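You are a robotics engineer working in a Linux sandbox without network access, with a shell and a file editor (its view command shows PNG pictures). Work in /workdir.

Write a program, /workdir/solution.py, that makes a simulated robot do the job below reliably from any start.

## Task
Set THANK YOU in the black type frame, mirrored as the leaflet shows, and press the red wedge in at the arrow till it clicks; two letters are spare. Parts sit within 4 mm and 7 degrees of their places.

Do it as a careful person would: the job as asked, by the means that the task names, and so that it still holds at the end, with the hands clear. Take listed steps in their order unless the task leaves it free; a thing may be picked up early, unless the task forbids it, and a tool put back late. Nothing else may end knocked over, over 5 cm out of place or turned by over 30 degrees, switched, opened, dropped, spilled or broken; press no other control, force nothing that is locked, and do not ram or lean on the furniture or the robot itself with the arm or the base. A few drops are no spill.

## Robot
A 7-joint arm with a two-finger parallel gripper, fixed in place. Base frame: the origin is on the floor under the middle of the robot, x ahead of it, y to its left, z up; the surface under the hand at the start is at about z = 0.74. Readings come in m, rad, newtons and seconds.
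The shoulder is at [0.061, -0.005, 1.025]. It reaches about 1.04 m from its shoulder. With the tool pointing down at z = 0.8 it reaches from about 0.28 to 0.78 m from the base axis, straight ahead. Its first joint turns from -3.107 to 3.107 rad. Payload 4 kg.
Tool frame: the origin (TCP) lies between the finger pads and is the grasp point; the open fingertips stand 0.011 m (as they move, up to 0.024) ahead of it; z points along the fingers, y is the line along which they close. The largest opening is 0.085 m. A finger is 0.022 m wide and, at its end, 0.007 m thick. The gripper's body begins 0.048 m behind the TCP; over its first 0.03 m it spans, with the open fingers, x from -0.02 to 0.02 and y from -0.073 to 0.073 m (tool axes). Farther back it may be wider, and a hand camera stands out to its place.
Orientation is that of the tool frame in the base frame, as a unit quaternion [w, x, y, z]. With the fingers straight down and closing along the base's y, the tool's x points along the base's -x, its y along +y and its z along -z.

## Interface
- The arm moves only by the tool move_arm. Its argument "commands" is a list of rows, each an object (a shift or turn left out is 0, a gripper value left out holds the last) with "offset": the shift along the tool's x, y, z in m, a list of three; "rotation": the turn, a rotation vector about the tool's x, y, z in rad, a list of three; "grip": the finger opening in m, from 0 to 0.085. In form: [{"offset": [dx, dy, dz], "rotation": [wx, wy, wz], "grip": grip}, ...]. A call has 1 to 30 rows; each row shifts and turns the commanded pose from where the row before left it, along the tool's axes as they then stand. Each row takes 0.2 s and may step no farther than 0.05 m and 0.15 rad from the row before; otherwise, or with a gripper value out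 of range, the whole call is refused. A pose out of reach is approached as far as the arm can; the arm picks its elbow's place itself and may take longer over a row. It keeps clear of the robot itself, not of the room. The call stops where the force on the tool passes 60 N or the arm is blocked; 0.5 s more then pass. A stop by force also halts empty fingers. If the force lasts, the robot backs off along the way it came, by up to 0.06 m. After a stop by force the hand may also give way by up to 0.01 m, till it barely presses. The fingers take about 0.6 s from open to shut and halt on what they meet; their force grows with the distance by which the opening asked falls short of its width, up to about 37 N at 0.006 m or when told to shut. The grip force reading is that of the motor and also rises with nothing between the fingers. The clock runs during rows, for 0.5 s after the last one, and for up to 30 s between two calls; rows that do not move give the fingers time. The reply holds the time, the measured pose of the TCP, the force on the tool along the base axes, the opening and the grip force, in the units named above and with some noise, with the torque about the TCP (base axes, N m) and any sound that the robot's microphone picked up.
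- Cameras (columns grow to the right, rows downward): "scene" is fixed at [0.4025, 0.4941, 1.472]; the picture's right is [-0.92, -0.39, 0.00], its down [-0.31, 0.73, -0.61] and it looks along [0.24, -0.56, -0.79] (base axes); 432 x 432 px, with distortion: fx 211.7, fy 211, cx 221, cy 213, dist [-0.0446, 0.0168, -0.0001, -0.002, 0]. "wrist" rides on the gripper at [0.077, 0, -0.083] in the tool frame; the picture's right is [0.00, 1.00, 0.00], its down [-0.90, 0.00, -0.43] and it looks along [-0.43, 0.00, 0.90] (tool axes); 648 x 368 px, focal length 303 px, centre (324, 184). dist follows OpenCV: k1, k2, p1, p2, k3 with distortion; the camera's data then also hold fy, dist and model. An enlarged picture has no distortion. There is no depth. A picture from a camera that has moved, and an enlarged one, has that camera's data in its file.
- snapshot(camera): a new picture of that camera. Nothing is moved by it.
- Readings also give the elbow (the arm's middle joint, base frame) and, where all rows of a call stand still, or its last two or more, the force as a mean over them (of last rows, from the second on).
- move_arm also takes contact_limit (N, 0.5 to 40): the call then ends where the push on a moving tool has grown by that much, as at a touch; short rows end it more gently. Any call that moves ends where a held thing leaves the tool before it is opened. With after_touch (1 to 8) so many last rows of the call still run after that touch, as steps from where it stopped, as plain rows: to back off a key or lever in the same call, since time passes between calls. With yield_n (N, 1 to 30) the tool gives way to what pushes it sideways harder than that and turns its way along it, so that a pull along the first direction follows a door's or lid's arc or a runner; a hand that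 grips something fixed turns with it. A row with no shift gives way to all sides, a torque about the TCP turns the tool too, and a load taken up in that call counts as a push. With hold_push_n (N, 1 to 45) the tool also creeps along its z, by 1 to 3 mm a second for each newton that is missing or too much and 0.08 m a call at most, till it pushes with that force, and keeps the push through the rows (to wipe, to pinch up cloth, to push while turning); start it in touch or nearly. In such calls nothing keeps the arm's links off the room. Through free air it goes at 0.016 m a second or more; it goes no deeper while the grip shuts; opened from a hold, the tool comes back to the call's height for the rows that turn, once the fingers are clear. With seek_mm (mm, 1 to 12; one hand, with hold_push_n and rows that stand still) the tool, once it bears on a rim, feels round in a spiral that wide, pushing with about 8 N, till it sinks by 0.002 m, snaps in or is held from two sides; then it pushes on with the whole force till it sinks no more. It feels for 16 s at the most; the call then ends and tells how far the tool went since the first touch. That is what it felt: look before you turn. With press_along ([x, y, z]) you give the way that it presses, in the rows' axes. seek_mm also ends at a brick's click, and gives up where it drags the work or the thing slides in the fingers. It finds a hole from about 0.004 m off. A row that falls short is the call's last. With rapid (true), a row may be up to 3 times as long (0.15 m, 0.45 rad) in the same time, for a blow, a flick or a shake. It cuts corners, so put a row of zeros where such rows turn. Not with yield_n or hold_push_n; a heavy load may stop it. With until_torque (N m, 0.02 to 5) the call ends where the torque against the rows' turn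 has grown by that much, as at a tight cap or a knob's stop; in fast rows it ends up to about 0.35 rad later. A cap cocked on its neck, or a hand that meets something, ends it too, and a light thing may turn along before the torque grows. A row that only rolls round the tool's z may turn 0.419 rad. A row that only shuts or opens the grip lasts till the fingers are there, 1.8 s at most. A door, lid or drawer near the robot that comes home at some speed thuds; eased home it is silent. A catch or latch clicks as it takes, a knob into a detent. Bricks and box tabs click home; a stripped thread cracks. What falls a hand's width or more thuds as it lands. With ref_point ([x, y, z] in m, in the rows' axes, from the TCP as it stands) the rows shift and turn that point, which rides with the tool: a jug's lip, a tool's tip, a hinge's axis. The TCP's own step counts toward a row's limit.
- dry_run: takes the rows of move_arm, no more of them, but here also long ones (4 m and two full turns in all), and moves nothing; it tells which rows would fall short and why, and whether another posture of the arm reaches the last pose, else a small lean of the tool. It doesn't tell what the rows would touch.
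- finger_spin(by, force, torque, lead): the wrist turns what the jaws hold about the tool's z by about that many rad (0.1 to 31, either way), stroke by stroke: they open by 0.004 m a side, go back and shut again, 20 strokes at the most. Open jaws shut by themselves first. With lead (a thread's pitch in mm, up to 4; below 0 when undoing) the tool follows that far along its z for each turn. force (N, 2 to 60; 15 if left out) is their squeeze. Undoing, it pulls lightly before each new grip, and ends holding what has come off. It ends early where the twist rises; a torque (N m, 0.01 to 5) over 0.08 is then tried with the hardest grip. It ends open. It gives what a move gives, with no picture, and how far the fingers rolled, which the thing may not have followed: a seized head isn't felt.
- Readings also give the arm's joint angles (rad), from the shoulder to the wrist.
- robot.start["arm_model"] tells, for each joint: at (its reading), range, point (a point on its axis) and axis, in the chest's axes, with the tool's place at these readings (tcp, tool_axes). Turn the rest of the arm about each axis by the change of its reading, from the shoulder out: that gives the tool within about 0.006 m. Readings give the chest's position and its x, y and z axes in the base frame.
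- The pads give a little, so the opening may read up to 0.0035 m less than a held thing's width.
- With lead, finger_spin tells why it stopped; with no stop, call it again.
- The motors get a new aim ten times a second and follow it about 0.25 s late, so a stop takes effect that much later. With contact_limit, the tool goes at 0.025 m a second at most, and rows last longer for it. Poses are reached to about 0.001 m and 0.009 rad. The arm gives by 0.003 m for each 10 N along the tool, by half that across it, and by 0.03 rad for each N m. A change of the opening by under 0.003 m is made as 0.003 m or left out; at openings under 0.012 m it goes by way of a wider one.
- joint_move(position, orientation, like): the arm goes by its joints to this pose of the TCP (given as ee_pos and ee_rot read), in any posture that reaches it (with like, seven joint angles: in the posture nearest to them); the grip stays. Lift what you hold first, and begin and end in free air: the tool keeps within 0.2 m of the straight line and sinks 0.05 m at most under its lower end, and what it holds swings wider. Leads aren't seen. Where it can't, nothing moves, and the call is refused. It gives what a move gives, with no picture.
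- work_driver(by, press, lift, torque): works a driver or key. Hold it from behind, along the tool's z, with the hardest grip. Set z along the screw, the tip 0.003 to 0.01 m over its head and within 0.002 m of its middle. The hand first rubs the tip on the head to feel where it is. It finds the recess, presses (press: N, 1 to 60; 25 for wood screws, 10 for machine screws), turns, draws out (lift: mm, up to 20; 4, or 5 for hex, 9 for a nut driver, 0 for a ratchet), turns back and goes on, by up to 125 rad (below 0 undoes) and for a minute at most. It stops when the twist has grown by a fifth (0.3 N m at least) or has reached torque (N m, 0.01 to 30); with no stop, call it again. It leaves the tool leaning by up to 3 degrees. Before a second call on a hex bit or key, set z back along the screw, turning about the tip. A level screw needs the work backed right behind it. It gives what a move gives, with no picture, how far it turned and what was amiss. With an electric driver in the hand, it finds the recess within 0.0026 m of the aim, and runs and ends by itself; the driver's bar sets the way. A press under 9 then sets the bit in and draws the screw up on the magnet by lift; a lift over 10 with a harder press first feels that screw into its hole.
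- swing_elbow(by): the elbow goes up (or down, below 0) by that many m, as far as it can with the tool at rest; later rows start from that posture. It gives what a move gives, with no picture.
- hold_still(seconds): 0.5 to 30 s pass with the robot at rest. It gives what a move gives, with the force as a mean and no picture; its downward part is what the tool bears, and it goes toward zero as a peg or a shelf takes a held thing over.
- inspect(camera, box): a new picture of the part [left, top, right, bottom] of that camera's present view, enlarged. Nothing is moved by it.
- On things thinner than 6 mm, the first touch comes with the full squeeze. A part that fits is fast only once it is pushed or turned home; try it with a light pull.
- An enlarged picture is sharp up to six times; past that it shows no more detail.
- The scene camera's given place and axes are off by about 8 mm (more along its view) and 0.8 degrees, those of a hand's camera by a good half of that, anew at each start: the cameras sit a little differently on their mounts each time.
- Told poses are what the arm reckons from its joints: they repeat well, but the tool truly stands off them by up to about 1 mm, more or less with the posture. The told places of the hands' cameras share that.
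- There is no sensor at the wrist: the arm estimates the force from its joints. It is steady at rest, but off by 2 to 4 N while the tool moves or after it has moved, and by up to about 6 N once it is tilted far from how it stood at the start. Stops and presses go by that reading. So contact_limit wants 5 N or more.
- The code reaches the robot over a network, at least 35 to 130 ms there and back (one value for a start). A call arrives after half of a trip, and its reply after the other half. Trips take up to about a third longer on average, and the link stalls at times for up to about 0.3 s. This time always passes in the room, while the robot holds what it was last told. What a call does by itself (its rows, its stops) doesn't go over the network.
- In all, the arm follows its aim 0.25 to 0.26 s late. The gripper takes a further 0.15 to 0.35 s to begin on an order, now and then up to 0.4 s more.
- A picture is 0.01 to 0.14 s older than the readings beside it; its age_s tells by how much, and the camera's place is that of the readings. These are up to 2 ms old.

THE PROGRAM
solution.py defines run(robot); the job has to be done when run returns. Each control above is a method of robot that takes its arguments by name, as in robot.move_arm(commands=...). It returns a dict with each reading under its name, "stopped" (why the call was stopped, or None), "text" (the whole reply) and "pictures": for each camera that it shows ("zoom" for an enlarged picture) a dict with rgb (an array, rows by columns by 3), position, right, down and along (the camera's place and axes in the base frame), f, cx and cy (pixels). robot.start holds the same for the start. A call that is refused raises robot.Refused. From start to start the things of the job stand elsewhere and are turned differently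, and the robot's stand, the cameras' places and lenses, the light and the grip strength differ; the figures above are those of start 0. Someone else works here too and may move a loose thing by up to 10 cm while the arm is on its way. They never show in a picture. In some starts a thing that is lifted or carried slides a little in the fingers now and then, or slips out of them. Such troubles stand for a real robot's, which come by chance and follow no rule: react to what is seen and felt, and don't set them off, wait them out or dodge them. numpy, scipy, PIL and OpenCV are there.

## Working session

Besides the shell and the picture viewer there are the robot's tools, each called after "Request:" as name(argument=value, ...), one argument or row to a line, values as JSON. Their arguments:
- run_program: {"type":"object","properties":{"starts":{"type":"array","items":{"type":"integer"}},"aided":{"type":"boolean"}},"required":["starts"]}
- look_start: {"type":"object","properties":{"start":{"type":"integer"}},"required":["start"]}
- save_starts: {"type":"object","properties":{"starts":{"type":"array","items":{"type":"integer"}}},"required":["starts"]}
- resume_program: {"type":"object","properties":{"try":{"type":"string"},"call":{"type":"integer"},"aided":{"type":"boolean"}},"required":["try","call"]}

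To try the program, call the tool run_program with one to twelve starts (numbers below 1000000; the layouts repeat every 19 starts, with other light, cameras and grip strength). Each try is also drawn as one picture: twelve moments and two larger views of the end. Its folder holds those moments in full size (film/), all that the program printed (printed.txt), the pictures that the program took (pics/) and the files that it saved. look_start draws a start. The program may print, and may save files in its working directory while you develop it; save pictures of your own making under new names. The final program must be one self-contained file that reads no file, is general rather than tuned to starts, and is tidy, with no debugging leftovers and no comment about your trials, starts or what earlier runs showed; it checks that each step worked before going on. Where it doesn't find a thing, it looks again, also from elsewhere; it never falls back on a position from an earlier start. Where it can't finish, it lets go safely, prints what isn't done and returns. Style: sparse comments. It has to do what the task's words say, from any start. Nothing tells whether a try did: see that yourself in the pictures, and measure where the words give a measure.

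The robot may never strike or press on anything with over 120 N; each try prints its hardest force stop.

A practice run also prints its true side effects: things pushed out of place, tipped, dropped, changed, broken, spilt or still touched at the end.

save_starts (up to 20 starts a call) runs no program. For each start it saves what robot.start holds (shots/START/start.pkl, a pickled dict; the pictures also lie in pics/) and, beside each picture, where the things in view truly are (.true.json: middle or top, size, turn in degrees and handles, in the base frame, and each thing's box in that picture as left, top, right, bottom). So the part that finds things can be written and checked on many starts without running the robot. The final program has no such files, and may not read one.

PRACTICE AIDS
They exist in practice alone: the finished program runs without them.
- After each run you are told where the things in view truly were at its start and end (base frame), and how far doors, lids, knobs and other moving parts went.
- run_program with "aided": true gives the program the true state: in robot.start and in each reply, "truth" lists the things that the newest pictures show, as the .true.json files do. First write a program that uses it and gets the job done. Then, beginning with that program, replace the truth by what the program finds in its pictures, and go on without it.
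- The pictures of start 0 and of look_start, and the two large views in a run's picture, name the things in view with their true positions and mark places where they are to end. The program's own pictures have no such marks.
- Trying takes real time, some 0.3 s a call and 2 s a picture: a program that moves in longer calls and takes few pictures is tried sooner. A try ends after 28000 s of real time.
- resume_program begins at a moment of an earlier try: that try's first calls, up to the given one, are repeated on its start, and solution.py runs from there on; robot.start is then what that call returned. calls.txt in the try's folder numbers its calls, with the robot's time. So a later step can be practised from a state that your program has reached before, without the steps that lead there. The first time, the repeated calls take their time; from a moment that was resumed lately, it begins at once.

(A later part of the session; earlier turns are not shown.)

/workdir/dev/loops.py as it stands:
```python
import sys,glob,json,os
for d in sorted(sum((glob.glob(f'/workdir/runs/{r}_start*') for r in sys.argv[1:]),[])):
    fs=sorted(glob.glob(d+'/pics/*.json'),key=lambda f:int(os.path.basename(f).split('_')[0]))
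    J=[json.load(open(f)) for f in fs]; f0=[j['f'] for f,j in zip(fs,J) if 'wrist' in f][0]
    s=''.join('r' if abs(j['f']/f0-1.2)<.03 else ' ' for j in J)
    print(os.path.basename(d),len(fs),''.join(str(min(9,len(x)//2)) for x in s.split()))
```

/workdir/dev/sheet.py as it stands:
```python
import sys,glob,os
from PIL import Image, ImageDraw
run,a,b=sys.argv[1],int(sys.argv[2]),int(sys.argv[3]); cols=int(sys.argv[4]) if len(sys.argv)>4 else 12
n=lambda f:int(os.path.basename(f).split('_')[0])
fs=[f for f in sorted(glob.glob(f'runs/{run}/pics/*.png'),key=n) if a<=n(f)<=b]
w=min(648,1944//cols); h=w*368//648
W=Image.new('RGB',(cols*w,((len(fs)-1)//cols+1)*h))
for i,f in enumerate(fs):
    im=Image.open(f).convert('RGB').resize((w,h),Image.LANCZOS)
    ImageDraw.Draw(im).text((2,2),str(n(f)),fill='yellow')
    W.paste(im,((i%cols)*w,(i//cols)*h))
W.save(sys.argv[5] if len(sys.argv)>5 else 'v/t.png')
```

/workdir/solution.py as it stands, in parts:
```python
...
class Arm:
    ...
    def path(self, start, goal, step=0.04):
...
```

Request:
run_program(
  starts=[514,515,516,517,518,519,520,521,522,523,524,530],
  aided=false,
)

```text
start 514: the program ran to its end; ended at 817 s after 467 calls; force stops 0; side effects: none; picture: runs/050_start514/film.png
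truly, at the start (base frame, m): letter t type block middle [0.7, -0.126, 0.762], turned -26.0 degrees; letter h type block middle [0.65, 0.219, 0.762], turned 89.0 degrees; letter a type block middle [0.7, -0.204, 0.762], turned -2.0 degrees; letter n type block middle [0.685, 0.422, 0.762], turned 16.0 degrees; letter k type block middle [0.71, 0.185, 0.762], turned 83.0 degrees; heart type block middle [0.713, 0.024, 0.762], turned -2.0 degrees; letter y type block middle [0.57, 0.271, 0.762], turned -92.0 degrees; letter o type block middle [0.689, -0.274, 0.762], turned -133.0 degrees; letter u type block middle [0.652, 0.368, 0.762], turned -75.0 degrees; heart type block middle [0.741, -0.06, 0.762], turned 119.0 degrees; spacing bar middle [0.547, 0.401, 0.758], turned 149.0 degrees; spacing bar middle [0.449, -0.2, 0.757], turned 32.0 degrees; red locking wedge middle [0.537, -0.054, 0.757], turned 8.0 degrees
truly, at the end (base frame, m): letter t type block middle [0.652, 0.017, 0.767], turned -90.0 degrees; letter h type block middle [0.652, 0.042, 0.767], turned 90.0 degrees; letter a type block middle [0.652, 0.066, 0.767], turned -90.0 degrees; letter n type block middle [0.652, 0.09, 0.767], turned -90.0 degrees; letter k type block middle [0.652, 0.114, 0.767], turned -90.0 degrees; heart type block middle [0.608, 0.114, 0.767], turned -90.0 degrees; letter y type block middle [0.608, 0.042, 0.767], turned -90.0 degrees; letter o type block middle [0.608, 0.066, 0.767], turned -90.0 degrees; letter u type block middle [0.608, 0.09, 0.767], turned -90.0 degrees; heart type block middle [0.608, 0.018, 0.767], turned -90.0 degrees; spacing bar middle [0.63, 0.066, 0.763], turned 90.0 degrees; spacing bar middle [0.586, 0.066, 0.763], turned 90.0 degrees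; red locking wedge middle [0.57, 0.065, 0.766], turned -89.0 degrees; black type frame middle [0.615, 0.065, 0.758], turned -90.0 degrees; green project board middle [0.615, 0.065, 0.745], turned -90.0 degrees; letter v type block middle [0.68, -0.08, 0.762], turned -85.0 degrees
THANK YOU is set and the wedge has clicked in.

start 515: the program ran to its end; ended at 900 s after 529 calls; force stops 0; side effects: none; picture: runs/050_start515/film.png
truly, at the start (base frame, m): letter t type block middle [0.717, -0.177, 0.762], turned -97.0 degrees; letter h type block middle [0.744, 0.028, 0.762], turned -77.0 degrees; letter a type block middle [0.682, -0.459, 0.762], turned 33.0 degrees; letter n type block middle [0.605, 0.245, 0.762], turned 14.0 degrees; letter k type block middle [0.65, -0.024, 0.762], turned 137.0 degrees; heart type block middle [0.756, -0.331, 0.762], turned -77.0 degrees; letter y type block middle [0.605, 0.08, 0.762], turned -88.0 degrees; letter o type block middle [0.766, -0.441, 0.762], turned -74.0 degrees; letter u type block middle [0.624, 0.196, 0.762], turned -75.0 degrees; heart type block middle [0.729, -0.021, 0.762], turned 158.0 degrees; spacing bar middle [0.497, 0.003, 0.758], turned -108.0 degrees; spacing bar middle [0.559, -0.507, 0.758], turned 77.0 degrees; red locking wedge middle [0.502, -0.208, 0.757], turned -106.0 degrees
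truly, at the end (base frame, m): letter t type block middle [0.652, -0.182, 0.767], turned -90.0 degrees; letter h type block middle [0.652, -0.158, 0.767], turned -90.0 degrees; letter a type block middle [0.652, -0.134, 0.767], turned -90.0 degrees; letter n type block middle [0.652, -0.11, 0.767], turned 90.0 degrees; letter k type block middle [0.652, -0.086, 0.767], turned -90.0 degrees; heart type block middle [0.608, -0.182, 0.767], turned -90.0 degrees; letter y type block middle [0.608, -0.158, 0.767], turned -90.0 degrees; letter o type block middle [0.608, -0.134, 0.767], turned -90.0 degrees; letter u type block middle [0.608, -0.11, 0.767], turned -90.0 degrees; heart type block middle [0.608, -0.086, 0.767], turned -90.0 degrees; spacing bar middle [0.63, -0.134, 0.763], turned -90.0 degrees; spacing bar middle [0.586, -0.135, 0.763], turned 90.0 degrees; red locking wedge middle [0.571, -0.135, 0.766], turned 90.0 degrees; black type frame middle [0.615, -0.135, 0.758], turned -90.0 degrees; green project board middle [0.615, -0.135, 0.745], turned -90.0 degrees; letter v type block middle [0.68, -0.28, 0.762], turned -85.0 degrees
THANK YOU is set and the wedge has clicked in.

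start 516: the program ran to its end; ended at 889 s after 536 calls; force stops 0; side effects: none; picture: runs/050_start516/film.png
truly, at the start (base frame, m): letter t type block middle [0.573, -0.356, 0.762], turned -122.0 degrees; letter h type block middle [0.74, -0.151, 0.762], turned 104.0 degrees; letter a type block middle [0.669, -0.542, 0.762], turned 149.0 degrees; letter n type block middle [0.607, 0.13, 0.762], turned -3.0 degrees; letter k type block middle [0.716, -0.099, 0.762], turned -118.0 degrees; heart type block middle [0.744, -0.392, 0.762], turned -91.0 degrees; letter y type block middle [0.709, -0.005, 0.762], turned -35.0 degrees; letter o type block middle [0.568, -0.546, 0.762], turned 91.0 degrees; letter u type block middle [0.69, 0.075, 0.762], turned 37.0 degrees; heart type block middle [0.605, -0.04, 0.762], turned -95.0 degrees; spacing bar middle [0.4, -0.119, 0.748], turned 43.0 degrees; spacing bar middle [0.437, -0.426, 0.754], turned -70.0 degrees; red locking wedge middle [0.485, -0.249, 0.757], turned 113.0 degrees; black type frame middle [0.615, -0.185, 0.758], turned -90.0 degrees; green project board middle [0.615, -0.185, 0.745], turned -90.0 degrees; letter v type block middle [0.68, -0.33, 0.762], turned -85.0 degrees
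truly, at the end (base frame, m): letter t type block middle [0.652, -0.231, 0.767], turned -90.0 degrees; letter h type block middle [0.652, -0.207, 0.767], turned 90.0 degrees; letter a type block middle [0.652, -0.183, 0.767], turned -90.0 degrees; letter n type block middle [0.652, -0.159, 0.767], turned -90.0 degrees; letter k type block middle [0.652, -0.135, 0.767], turned -90.0 degrees; heart type block middle [0.608, -0.231, 0.767], turned -90.0 degrees; letter y type block middle [0.608, -0.207, 0.767], turned -90.0 degrees; letter o type block middle [0.608, -0.183, 0.767], turned 90.0 degrees; letter u type block middle [0.608, -0.159, 0.767], turned -90.0 degrees; heart type block middle [0.608, -0.135, 0.767], turned -90.0 degrees; spacing bar middle [0.586, -0.184, 0.763], turned 90.0 degrees; spacing bar middle [0.63, -0.184, 0.763], turned 90.0 degrees; red locking wedge middle [0.571, -0.184, 0.766], turned 90.0 degrees; black type frame middle [0.615, -0.184, 0.758], turned -90.0 degrees; green project board middle [0.615, -0.185, 0.745], turned -90.0 degrees; letter v type block middle [0.68, -0.33, 0.762], turned -85.0 degrees
Trying again: the bar lay on another side than it seemed to
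THANK YOU is set and the wedge has clicked in.

start 517: the program ran to its end; ended at 921 s after 503 calls; force stops 0; side effects: none; picture: runs/050_start517/film.png
truly, at the start (base frame, m): letter t type block middle [0.668, -0.202, 0.762], turned 106.0 degrees; letter h type block middle [0.733, 0.009, 0.762], turned -26.0 degrees; letter a type block middle [0.646, -0.367, 0.762], turned -50.0 degrees; letter n type block middle [0.736, 0.357, 0.762], turned 32.0 degrees; letter k type block middle [0.679, 0.121, 0.762], turned 178.0 degrees; heart type block middle [0.752, -0.096, 0.762], turned 21.0 degrees; letter y type block middle [0.647, 0.183, 0.762], turned -116.0 degrees; letter o type block middle [0.594, -0.332, 0.762], turned 27.0 degrees; letter u type block middle [0.642, 0.287, 0.762], turned 152.0 degrees; heart type block middle [0.757, 0.197, 0.762], turned -60.0 degrees; spacing bar middle [0.497, 0.206, 0.758], turned -159.0 degrees; spacing bar middle [0.408, 0.08, 0.748], turned -92.0 degrees; red locking wedge middle [0.536, -0.128, 0.757], turned 130.0 degrees
truly, at the end (base frame, m): letter t type block middle [0.652, -0.032, 0.767], turned -90.0 degrees; letter h type block middle [0.652, -0.008, 0.767], turned -90.0 degrees; letter a type block middle [0.652, 0.016, 0.767], turned -90.0 degrees; letter n type block middle [0.652, 0.04, 0.767], turned -90.0 degrees; letter k type block middle [0.652, 0.064, 0.767], turned -90.0 degrees; heart type block middle [0.608, 0.064, 0.767], turned -90.0 degrees; letter y type block middle [0.608, -0.008, 0.767], turned -90.0 degrees; letter o type block middle [0.608, 0.016, 0.767], turned 90.0 degrees; letter u type block middle [0.608, 0.04, 0.767], turned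 -90.0 degrees; heart type block middle [0.608, -0.033, 0.767], turned -90.0 degrees; spacing bar middle [0.63, 0.015, 0.763], turned -90.0 degrees; spacing bar middle [0.586, 0.016, 0.763], turned -90.0 degrees; red locking wedge middle [0.571, 0.015, 0.766], turned -90.0 degrees; black type frame middle [0.615, 0.015, 0.758], turned -90.0 degrees; green project board middle [0.615, 0.015, 0.745], turned -90.0 degrees; letter v type block middle [0.68, -0.13, 0.762], turned -85.0 degrees
THANK YOU is set and the wedge has clicked in.

start 518: the program ran to its end; ended at 1047 s after 569 calls; force stops 0; side effects: none; picture: runs/050_start518/film.png
truly, at the start (base frame, m): letter t type block middle [0.737, -0.368, 0.762], turned 177.0 degrees; letter h type block middle [0.758, -0.107, 0.762], turned 159.0 degrees; letter a type block middle [0.613, -0.541, 0.762], turned -40.0 degrees; letter n type block middle [0.617, 0.127, 0.762], turned 136.0 degrees; letter k type block middle [0.738, 0.024, 0.762], turned 52.0 degrees; heart type block middle [0.694, -0.071, 0.762], turned -11.0 degrees; letter y type block middle [0.585, 0.017, 0.762], turned 54.0 degrees; letter o type block middle [0.708, -0.513, 0.762], turned 60.0 degrees; letter u type block middle [0.73, 0.078, 0.762], turned 131.0 degrees; heart type block middle [0.741, -0.033, 0.762], turned 58.0 degrees; spacing bar middle [0.436, -0.075, 0.755], turned -127.0 degrees; spacing bar middle [0.434, -0.295, 0.754], turned 60.0 degrees; red locking wedge middle [0.543, -0.043, 0.757], turned 16.0 degrees; pack of backing boards middle [0.55, 0.505, 0.749], turned -2.0 degrees
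truly, at the end (base frame, m): letter t type block middle [0.652, -0.232, 0.767], turned -90.0 degrees; letter h type block middle [0.652, -0.208, 0.767], turned -90.0 degrees; letter a type block middle [0.652, -0.184, 0.767], turned -90.0 degrees; letter n type block middle [0.652, -0.16, 0.767], turned 90.0 degrees; letter k type block middle [0.652, -0.136, 0.767], turned -90.0 degrees; heart type block middle [0.608, -0.136, 0.767], turned -90.0 degrees; letter y type block middle [0.608, -0.208, 0.767], turned -90.0 degrees; letter o type block middle [0.608, -0.184, 0.767], turned -90.0 degrees; letter u type block middle [0.608, -0.16, 0.767], turned -90.0 degrees; heart type block middle [0.608, -0.233, 0.767], turned -90.0 degrees; spacing bar middle [0.586, -0.184, 0.763], turned 90.0 degrees; spacing bar middle [0.63, -0.184, 0.763], turned 90.0 degrees; red locking wedge middle [0.571, -0.185, 0.766], turned 90.0 degrees; black type frame middle [0.615, -0.185, 0.758], turned -90.0 degrees; green project board middle [0.615, -0.185, 0.745], turned -90.0 degrees; letter v type block middle [0.68, -0.33, 0.762], turned -85.0 degrees
THANK YOU is set and the wedge has clicked in.

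start 519: the program ran to its end; ended at 888 s after 504 calls; force stops 0; side effects: none; picture: runs/050_start519/film.png
truly, at the start (base frame, m): letter t type block middle [0.584, -0.204, 0.762], turned 90.0 degrees; letter h type block middle [0.749, -0.068, 0.762], turned 117.0 degrees; letter a type block middle [0.732, -0.411, 0.762], turned -121.0 degrees; letter n type block middle [0.64, 0.28, 0.762], turned -7.0 degrees; letter k type block middle [0.736, -0.141, 0.762], turned -102.0 degrees; heart type block middle [0.741, -0.265, 0.762], turned 96.0 degrees; letter y type block middle [0.753, 0.024, 0.762], turned 150.0 degrees; letter o type block middle [0.598, -0.449, 0.762], turned 43.0 degrees; letter u type block middle [0.767, 0.21, 0.762], turned -158.0 degrees; heart type block middle [0.573, 0.046, 0.762], turned 15.0 degrees; spacing bar middle [0.544, 0.259, 0.758], turned -1.0 degrees; spacing bar middle [0.47, -0.221, 0.758], turned 172.0 degrees; red locking wedge middle [0.481, -0.144, 0.757], turned -19.0 degrees; letter e type block middle [0.605, -0.3, 0.762], turned -94.0 degrees; letter v type block middle [0.68, -0.23, 0.762], turned -85.0 degrees; black type frame middle [0.615, -0.085, 0.758], turned -90.0 degrees
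truly, at the end (base frame, m): letter t type block middle [0.652, -0.132, 0.767], turned -90.0 degrees; letter h type block middle [0.652, -0.108, 0.767], turned 90.0 degrees; letter a type block middle [0.652, -0.084, 0.767], turned -90.0 degrees; letter n type block middle [0.652, -0.06, 0.767], turned -90.0 degrees; letter k type block middle [0.652, -0.036, 0.767], turned -90.0 degrees; heart type block middle [0.608, -0.132, 0.767], turned -90.0 degrees; letter y type block middle [0.608, -0.108, 0.767], turned -90.0 degrees; letter o type block middle [0.608, -0.084, 0.767], turned 90.0 degrees; letter u type block middle [0.608, -0.06, 0.767], turned -90.0 degrees; heart type block middle [0.608, -0.036, 0.767], turned -90.0 degrees; spacing bar middle [0.586, -0.084, 0.763], turned -90.0 degrees; spacing bar middle [0.63, -0.084, 0.763], turned 90.0 degrees; red locking wedge middle [0.571, -0.085, 0.766], turned 90.0 degrees; black type frame middle [0.615, -0.085, 0.758], turned -90.0 degrees; green project board middle [0.615, -0.085, 0.745], turned -90.0 degrees; letter v type block middle [0.68, -0.23, 0.762], turned -85.0 degrees
THANK YOU is set and the wedge has clicked in.

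start 520: the program ran to its end; ended at 865 s after 500 calls; force stops 0; side effects: none; picture: runs/050_start520/film.png
truly, at the start (base frame, m): letter t type block middle [0.576, -0.348, 0.762], turned 130.0 degrees; letter h type block middle [0.735, -0.043, 0.762], turned 138.0 degrees; letter a type block middle [0.76, -0.458, 0.762], turned 171.0 degrees; letter n type block middle [0.609, 0.162, 0.762], turned 99.0 degrees; letter k type block middle [0.647, -0.033, 0.762], turned 177.0 degrees; heart type block middle [0.717, -0.279, 0.762], turned 146.0 degrees; letter y type block middle [0.597, -0.054, 0.762], turned -179.0 degrees; letter o type block middle [0.663, -0.47, 0.762], turned 173.0 degrees; letter u type block middle [0.651, 0.07, 0.762], turned 48.0 degrees; heart type block middle [0.753, -0.192, 0.762], turned 24.0 degrees; spacing bar middle [0.425, -0.085, 0.754], turned -41.0 degrees; spacing bar middle [0.491, -0.433, 0.758], turned -136.0 degrees; red locking wedge middle [0.433, -0.309, 0.747], turned -76.0 degrees; letter e type block middle [0.605, -0.4, 0.762], turned -94.0 degrees; black type frame middle [0.615, -0.185, 0.758], turned -90.0 degrees
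truly, at the end (base frame, m): letter t type block middle [0.652, -0.232, 0.767], turned -90.0 degrees; letter h type block middle [0.652, -0.208, 0.767], turned 90.0 degrees; letter a type block middle [0.652, -0.184, 0.767], turned -90.0 degrees; letter n type block middle [0.652, -0.16, 0.767], turned 90.0 degrees; letter k type block middle [0.652, -0.136, 0.767], turned -90.0 degrees; heart type block middle [0.608, -0.136, 0.767], turned -90.0 degrees; letter y type block middle [0.608, -0.208, 0.767], turned -90.0 degrees; letter o type block middle [0.608, -0.184, 0.767], turned 90.0 degrees; letter u type block middle [0.608, -0.16, 0.767], turned -90.0 degrees; heart type block middle [0.608, -0.233, 0.767], turned -90.0 degrees; spacing bar middle [0.586, -0.184, 0.763], turned -90.0 degrees; spacing bar middle [0.63, -0.185, 0.763], turned -90.0 degrees; red locking wedge middle [0.571, -0.185, 0.766], turned 90.0 degrees; black type frame middle [0.615, -0.185, 0.758], turned -90.0 degrees; green project board middle [0.615, -0.185, 0.745], turned -90.0 degrees; letter v type block middle [0.68, -0.33, 0.762], turned -85.0 degrees
Trying again: N is no longer where it was
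THANK YOU is set and the wedge has clicked in.

start 521: the program ran to its end; ended at 1118 s after 577 calls; force stops 0; side effects: none; picture: runs/050_start521/film.png
truly, at the start (base frame, m): letter t type block middle [0.765, 0.059, 0.762], turned 175.0 degrees; letter h type block middle [0.747, 0.105, 0.762], turned 90.0 degrees; letter a type block middle [0.68, -0.341, 0.762], turned 143.0 degrees; letter n type block middle [0.633, 0.284, 0.762], turned 107.0 degrees; letter k type block middle [0.65, 0.179, 0.762], turned -69.0 degrees; heart type block middle [0.739, -0.018, 0.762], turned -58.0 degrees; letter y type block middle [0.726, 0.185, 0.762], turned 164.0 degrees; letter o type block middle [0.568, -0.355, 0.762], turned -86.0 degrees; letter u type block middle [0.697, 0.315, 0.762], turned -135.0 degrees; heart type block middle [0.753, -0.192, 0.762], turned 161.0 degrees; spacing bar middle [0.488, -0.109, 0.758], turned -90.0 degrees; spacing bar middle [0.456, -0.305, 0.758], turned 163.0 degrees; red locking wedge middle [0.432, -0.034, 0.752], turned -164.0 degrees; letter e type block middle [0.605, -0.25, 0.762], turned -94.0 degrees; letter v type block middle [0.68, -0.18, 0.762], turned -85.0 degrees; black type frame middle [0.615, -0.035, 0.758], turned -90.0 degrees
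truly, at the end (base frame, m): letter t type block middle [0.652, -0.082, 0.767], turned -90.0 degrees; letter h type block middle [0.652, -0.058, 0.767], turned 90.0 degrees; letter a type block middle [0.652, -0.034, 0.767], turned -90.0 degrees; letter n type block middle [0.652, -0.01, 0.767], turned 90.0 degrees; letter k type block middle [0.652, 0.014, 0.767], turned -90.0 degrees; heart type block middle [0.608, 0.014, 0.767], turned -90.0 degrees; letter y type block middle [0.608, -0.058, 0.767], turned -90.0 degrees; letter o type block middle [0.608, -0.034, 0.767], turned -90.0 degrees; letter u type block middle [0.608, -0.01, 0.767], turned -90.0 degrees; heart type block middle [0.608, -0.082, 0.767], turned -90.0 degrees; spacing bar middle [0.586, -0.034, 0.763], turned -90.0 degrees; spacing bar middle [0.63, -0.034, 0.763], turned 90.0 degrees; red locking wedge middle [0.571, -0.035, 0.766], turned -89.0 degrees; black type frame middle [0.615, -0.034, 0.758], turned -90.0 degrees; green project board middle [0.615, -0.035, 0.745], turned -90.0 degrees; letter v type block middle [0.68, -0.18, 0.762], turned -85.0 degrees
Trying again: T does not go down
Trying again: stopped in row 3: the held thing left the tool
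Trying again: U is no longer where it was
THANK YOU is set and the wedge has clicked in.

start 522: the program ran to its end; ended at 1098 s after 613 calls; force stops 0; side effects: none; picture: runs/050_start522/film.png
truly, at the start (base frame, m): letter t type block middle [0.744, -0.217, 0.762], turned 73.0 degrees; letter h type block middle [0.625, 0.038, 0.762], turned 33.0 degrees; letter a type block middle [0.688, -0.314, 0.762], turned -151.0 degrees; letter n type block middle [0.684, 0.293, 0.762], turned -59.0 degrees; letter k type block middle [0.76, -0.007, 0.762], turned 76.0 degrees; heart type block middle [0.763, -0.307, 0.762], turned 173.0 degrees; letter y type block middle [0.745, 0.108, 0.762], turned -105.0 degrees; letter o type block middle [0.747, -0.372, 0.762], turned 91.0 degrees; letter u type block middle [0.745, 0.239, 0.762], turned 71.0 degrees; heart type block middle [0.743, -0.086, 0.762], turned 82.0 degrees; spacing bar middle [0.554, 0.146, 0.758], turned -78.0 degrees; spacing bar middle [0.428, -0.115, 0.754], turned 52.0 degrees; red locking wedge middle [0.506, -0.157, 0.757], turned -64.0 degrees; black type frame middle [0.615, -0.085, 0.758], turned -90.0 degrees; green project board middle [0.615, -0.085, 0.745], turned -90.0 degrees; letter v type block middle [0.68, -0.23, 0.762], turned -85.0 degrees
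truly, at the end (base frame, m): letter t type block middle [0.652, -0.131, 0.767], turned -90.0 degrees; letter h type block middle [0.652, -0.107, 0.767], turned 90.0 degrees; letter a type block middle [0.652, -0.083, 0.767], turned -90.0 degrees; letter n type block middle [0.652, -0.059, 0.767], turned -90.0 degrees; letter k type block middle [0.652, -0.035, 0.767], turned -90.0 degrees; heart type block middle [0.608, -0.132, 0.767], turned -90.0 degrees; letter y type block middle [0.608, -0.107, 0.767], turned -90.0 degrees; letter o type block middle [0.608, -0.083, 0.767], turned -90.0 degrees; letter u type block middle [0.608, -0.059, 0.767], turned -90.0 degrees; heart type block middle [0.608, -0.035, 0.767], turned -90.0 degrees; spacing bar middle [0.63, -0.084, 0.763], turned -90.0 degrees; spacing bar middle [0.586, -0.084, 0.763], turned -90.0 degrees; red locking wedge middle [0.571, -0.084, 0.766], turned 89.0 degrees; black type frame middle [0.615, -0.084, 0.758], turned -90.0 degrees; green project board middle [0.615, -0.085, 0.745], turned -90.0 degrees; letter v type block middle [0.68, -0.23, 0.762], turned -85.0 degrees
Trying again: bar is no longer where it was
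Trying again: stopped in row 6: the held thing left the tool
Trying again: stopped in row 3: the held thing left the tool
THANK YOU is set and the wedge has clicked in.

start 523: the program ran to its end; ended at 1076 s after 601 calls; force stops 0; side effects: none; picture: runs/050_start523/film.png
truly, at the start (base frame, m): letter t type block middle [0.605, -0.28, 0.762], turned -86.0 degrees; letter h type block middle [0.745, 0.054, 0.762], turned 179.0 degrees; letter a type block middle [0.711, -0.435, 0.762], turned -13.0 degrees; letter n type block middle [0.605, 0.209, 0.762], turned 96.0 degrees; letter k type block middle [0.748, -0.173, 0.762], turned -77.0 degrees; heart type block middle [0.734, -0.097, 0.762], turned 22.0 degrees; letter y type block middle [0.674, 0.073, 0.762], turned 112.0 degrees; letter o type block middle [0.709, -0.507, 0.762], turned -116.0 degrees; letter u type block middle [0.731, 0.115, 0.762], turned 4.0 degrees; heart type block middle [0.74, -0.007, 0.762], turned -18.0 degrees; spacing bar middle [0.502, 0.156, 0.758], turned -107.0 degrees; spacing bar middle [0.475, -0.37, 0.758], turned -65.0 degrees; red locking wedge middle [0.444, -0.053, 0.747], turned -90.0 degrees; letter e type block middle [0.605, -0.35, 0.762], turned -94.0 degrees; black type frame middle [0.615, -0.135, 0.758], turned -90.0 degrees; green project board middle [0.615, -0.135, 0.745], turned -90.0 degrees
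truly, at the end (base frame, m): letter t type block middle [0.652, -0.182, 0.767], turned -90.0 degrees; letter h type block middle [0.652, -0.158, 0.767], turned 90.0 degrees; letter a type block middle [0.652, -0.134, 0.767], turned -90.0 degrees; letter n type block middle [0.652, -0.11, 0.767], turned 90.0 degrees; letter k type block middle [0.652, -0.086, 0.767], turned -90.0 degrees; heart type block middle [0.608, -0.182, 0.767], turned -90.0 degrees; letter y type block middle [0.608, -0.158, 0.767], turned -90.0 degrees; letter o type block middle [0.608, -0.134, 0.767], turned -90.0 degrees; letter u type block middle [0.608, -0.11, 0.767], turned -90.0 degrees; heart type block middle [0.608, -0.086, 0.767], turned -90.0 degrees; spacing bar middle [0.586, -0.134, 0.763], turned -90.0 degrees; spacing bar middle [0.63, -0.134, 0.763], turned -90.0 degrees; red locking wedge middle [0.571, -0.135, 0.766], turned 90.0 degrees; black type frame middle [0.615, -0.135, 0.758], turned -90.0 degrees; green project board middle [0.615, -0.135, 0.745], turned -90.0 degrees; letter v type block middle [0.68, -0.28, 0.762], turned -85.0 degrees
Trying again: stopped in row 8: the held thing left the tool
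Trying again: stopped in row 5: the held thing left the tool
Trying again: stopped in row 4: the held thing left the tool
Trying again: the fingers missed wedge
THANK YOU is set and the wedge has clicked in.

start 524: the program ran to its end; ended at 885 s after 506 calls; force stops 0; side effects: none; picture: runs/050_start524/film.png
truly, at the start (base frame, m): letter t type block middle [0.603, -0.213, 0.762], turned 56.0 degrees; letter h type block middle [0.729, 0.023, 0.762], turned -80.0 degrees; letter a type block middle [0.763, -0.341, 0.762], turned -104.0 degrees; letter n type block middle [0.631, 0.24, 0.762], turned 48.0 degrees; letter k type block middle [0.727, -0.222, 0.762], turned -104.0 degrees; heart type block middle [0.745, -0.28, 0.762], turned -87.0 degrees; letter y type block middle [0.569, 0.03, 0.762], turned 119.0 degrees; letter o type block middle [0.729, -0.404, 0.762], turned -12.0 degrees; letter u type block middle [0.577, 0.272, 0.762], turned 179.0 degrees; heart type block middle [0.719, -0.034, 0.762], turned -33.0 degrees; spacing bar middle [0.543, 0.273, 0.758], turned 92.0 degrees; spacing bar middle [0.544, -0.351, 0.758], turned -99.0 degrees; red locking wedge middle [0.401, -0.039, 0.747], turned 77.0 degrees; pack of backing boards middle [0.55, 0.605, 0.749], turned -2.0 degrees
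truly, at the end (base frame, m): letter t type block middle [0.652, -0.132, 0.767], turned -90.0 degrees; letter h type block middle [0.652, -0.108, 0.767], turned -90.0 degrees; letter a type block middle [0.652, -0.084, 0.767], turned -90.0 degrees; letter n type block middle [0.652, -0.06, 0.767], turned 90.0 degrees; letter k type block middle [0.652, -0.036, 0.767], turned -90.0 degrees; heart type block middle [0.608, -0.133, 0.767], turned -90.0 degrees; letter y type block middle [0.608, -0.108, 0.767], turned -90.0 degrees; letter o type block middle [0.608, -0.084, 0.767], turned -90.0 degrees; letter u type block middle [0.608, -0.06, 0.767], turned -90.0 degrees; heart type block middle [0.608, -0.036, 0.767], turned -90.0 degrees; spacing bar middle [0.586, -0.084, 0.763], turned 90.0 degrees; spacing bar middle [0.63, -0.084, 0.763], turned -90.0 degrees; red locking wedge middle [0.571, -0.085, 0.766], turned 90.0 degrees; black type frame middle [0.615, -0.085, 0.758], turned -90.0 degrees; green project board middle [0.615, -0.085, 0.745], turned -90.0 degrees; letter v type block middle [0.68, -0.23, 0.762], turned -85.0 degrees
THANK YOU is set and the wedge has clicked in.

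start 530: the program ran to its end; ended at 1226 s after 639 calls; force stops 0; side effects: none; picture: runs/050_start530/film.png
truly, at the start (base frame, m): letter t type block middle [0.725, -0.211, 0.762], turned 3.0 degrees; letter h type block middle [0.758, -0.054, 0.762], turned 179.0 degrees; letter a type block middle [0.72, -0.337, 0.762], turned 4.0 degrees; letter n type block middle [0.802, 0.267, 0.755], turned 80.0 degrees; letter k type block middle [0.761, 0.153, 0.762], turned 159.0 degrees; heart type block middle [0.754, -0.099, 0.762], turned -14.0 degrees; letter y type block middle [0.732, 0.094, 0.762], turned -123.0 degrees; letter o type block middle [0.662, -0.264, 0.762], turned 140.0 degrees; letter u type block middle [0.674, 0.292, 0.762], turned 65.0 degrees; heart type block middle [0.6, 0.09, 0.762], turned 148.0 degrees; spacing bar middle [0.476, 0.07, 0.758], turned 51.0 degrees; spacing bar middle [0.468, -0.213, 0.758], turned -147.0 degrees; red locking wedge middle [0.466, -0.079, 0.757], turned 51.0 degrees; pack of backing boards middle [0.55, 0.655, 0.749], turned -2.0 degrees
truly, at the end (base frame, m): letter t type block middle [0.652, -0.082, 0.767], turned -90.0 degrees; letter h type block middle [0.652, -0.058, 0.767], turned 90.0 degrees; letter a type block middle [0.652, -0.034, 0.767], turned -90.0 degrees; letter n type block middle [0.652, -0.01, 0.767], turned -90.0 degrees; letter k type block middle [0.652, 0.014, 0.767], turned -90.0 degrees; heart type block middle [0.608, -0.082, 0.767], turned -90.0 degrees; letter y type block middle [0.608, -0.058, 0.767], turned -90.0 degrees; letter o type block middle [0.608, -0.034, 0.767], turned 90.0 degrees; letter u type block middle [0.608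, -0.01, 0.767], turned -90.0 degrees; heart type block middle [0.608, 0.014, 0.767], turned -90.0 degrees; spacing bar middle [0.586, -0.034, 0.763], turned 90.0 degrees; spacing bar middle [0.63, -0.034, 0.763], turned -90.0 degrees; red locking wedge middle [0.571, -0.035, 0.766], turned -90.0 degrees; black type frame middle [0.615, -0.035, 0.758], turned -90.0 degrees; green project board middle [0.615, -0.035, 0.745], turned -90.0 degrees; letter v type block middle [0.68, -0.18, 0.762], turned -85.0 degrees
Trying again: U is no longer where it was
THANK YOU is set and the wedge has clicked in.
```

```bash
cd /workdir && cmp solution.py runs/050_start530/solution.py && cp solution.py final_candidate_4.py && python3 dev/loops.py 050 && python3 - <<'E'
import glob,re,cv2,numpy as np,os
ims=[]
for s in [*range(514,525),530]:
    d=f'runs/050_start{s}'
    p=sorted(glob.glob(d+'/pics/*_zoom.png'),key=lambda f:int(re.match(r'\d+',os.path.basename(f)).group()))
    im=cv2.imread(p[-1]); im=cv2.resize(im,(486,276))
    cv2.putText(im,str(s),(5,22),0,0.8,(255,255,255),2); ims.append(im)
cv2.imwrite('v/ends_050.png',np.vstack([np.hstack(ims[i:i+3]) for i in range(0,12,3)]))
E
python3 dev/sheet.py 050_start521 0 999 14 v/s521.png; python3 dev/sheet.py 050_start523 0 999 14 v/s523.png; grep -n "#" solution.py | grep -v -- "----"
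```

```text
050_start514 121 111111211111212
050_start515 136 111111211111112112
050_start516 136 111111121111111212
050_start517 123 1111112111111212
050_start518 144 1111111121111111212
050_start519 128 11111121111111212
050_start520 133 111111121111111212
050_start521 145 1111111121111111212
050_start522 164 1111112111111111111212
050_start523 159 1111111112111111121112
050_start524 128 11111121111111212
050_start530 162 11111111121111111212
21:MAT = np.array([400, 160, 5]) * MM          # half sizes
29:LEAFLET, LEAN = 0.21, 0.5                    # half its width, and how far it leans back
44:# Outlines of the raised faces in mm: clockwise round the ink, anticlockwise round a hole.
399:# Points on a model's edges; each shows where both of its normals face the camera.
774:        self.load = None        # the held part's kind and its pose in the tool frame
921:        z = arm.at[2, 3] - tip_length(0) + 0.5 * MM       # the fingers give this much
1182:PAD = 11 * MM       # half the width of a finger
1202:        self.setbacks = 0       # steps that have failed in a row
1461:RELEASE = 4.5 * MM      # how far the fingers open in the frame
1733:                    if not self.arm.clicked:        # a locked forme is only looked at
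```

View /workdir/v/ends_050.png

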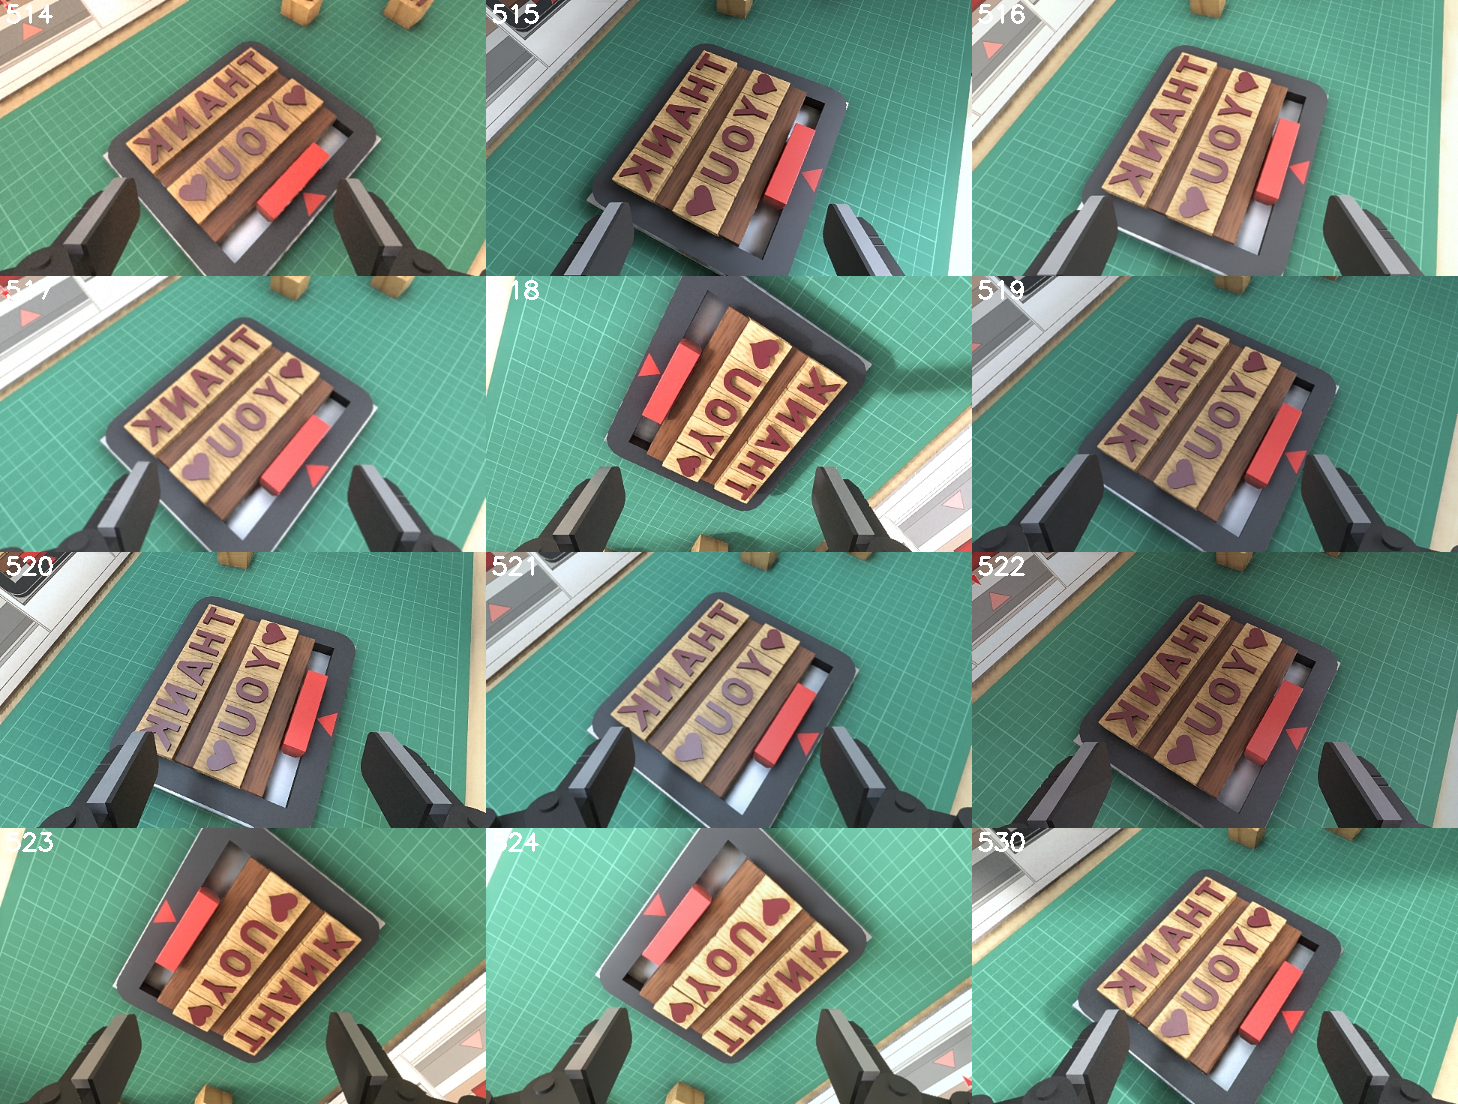

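View /workdir/v/s521.png

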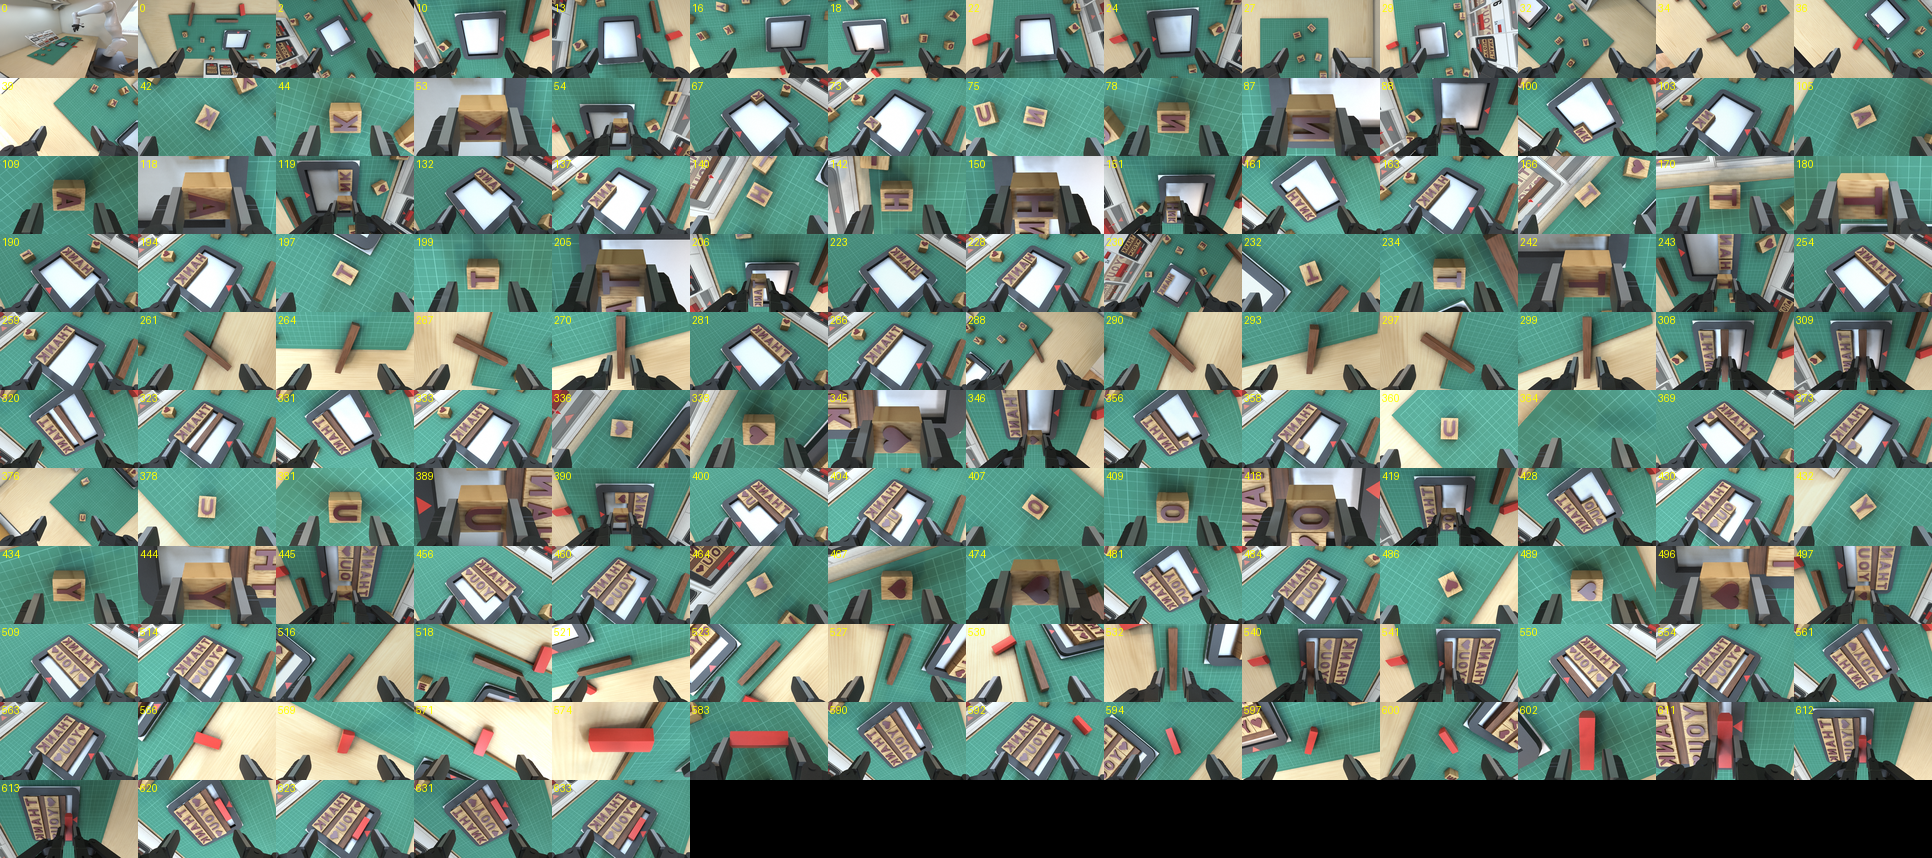

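View /workdir/v/s523.png

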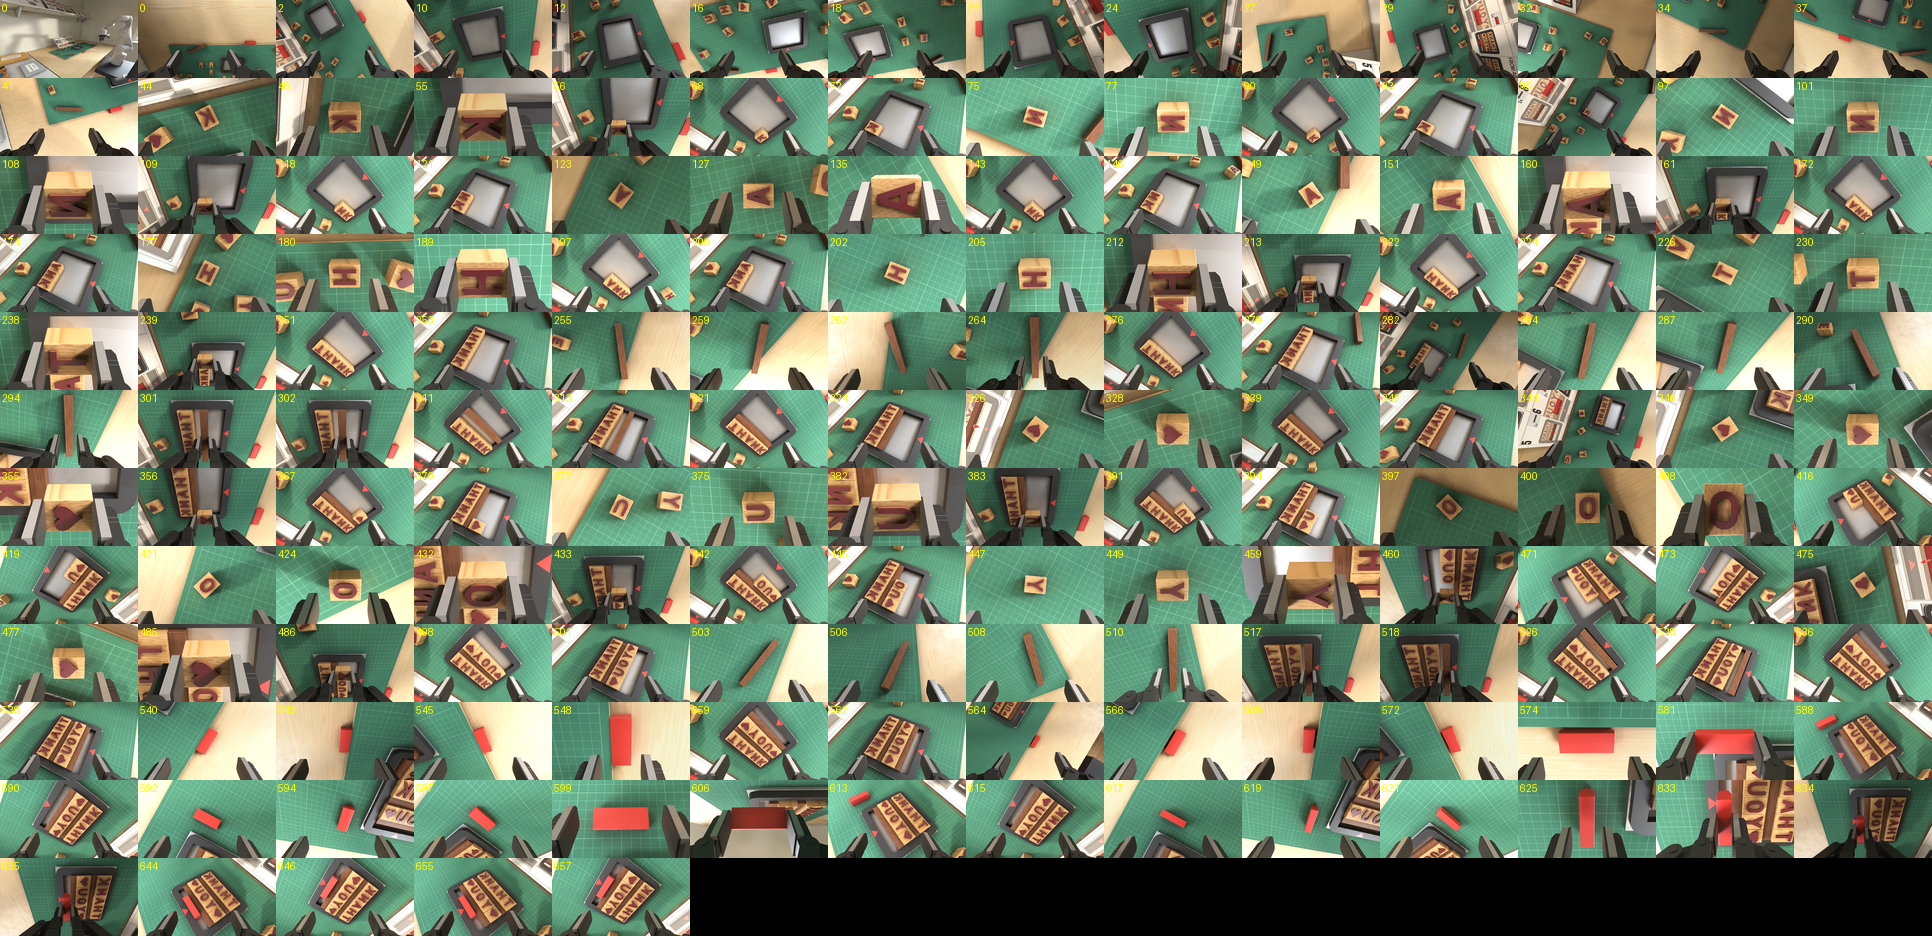

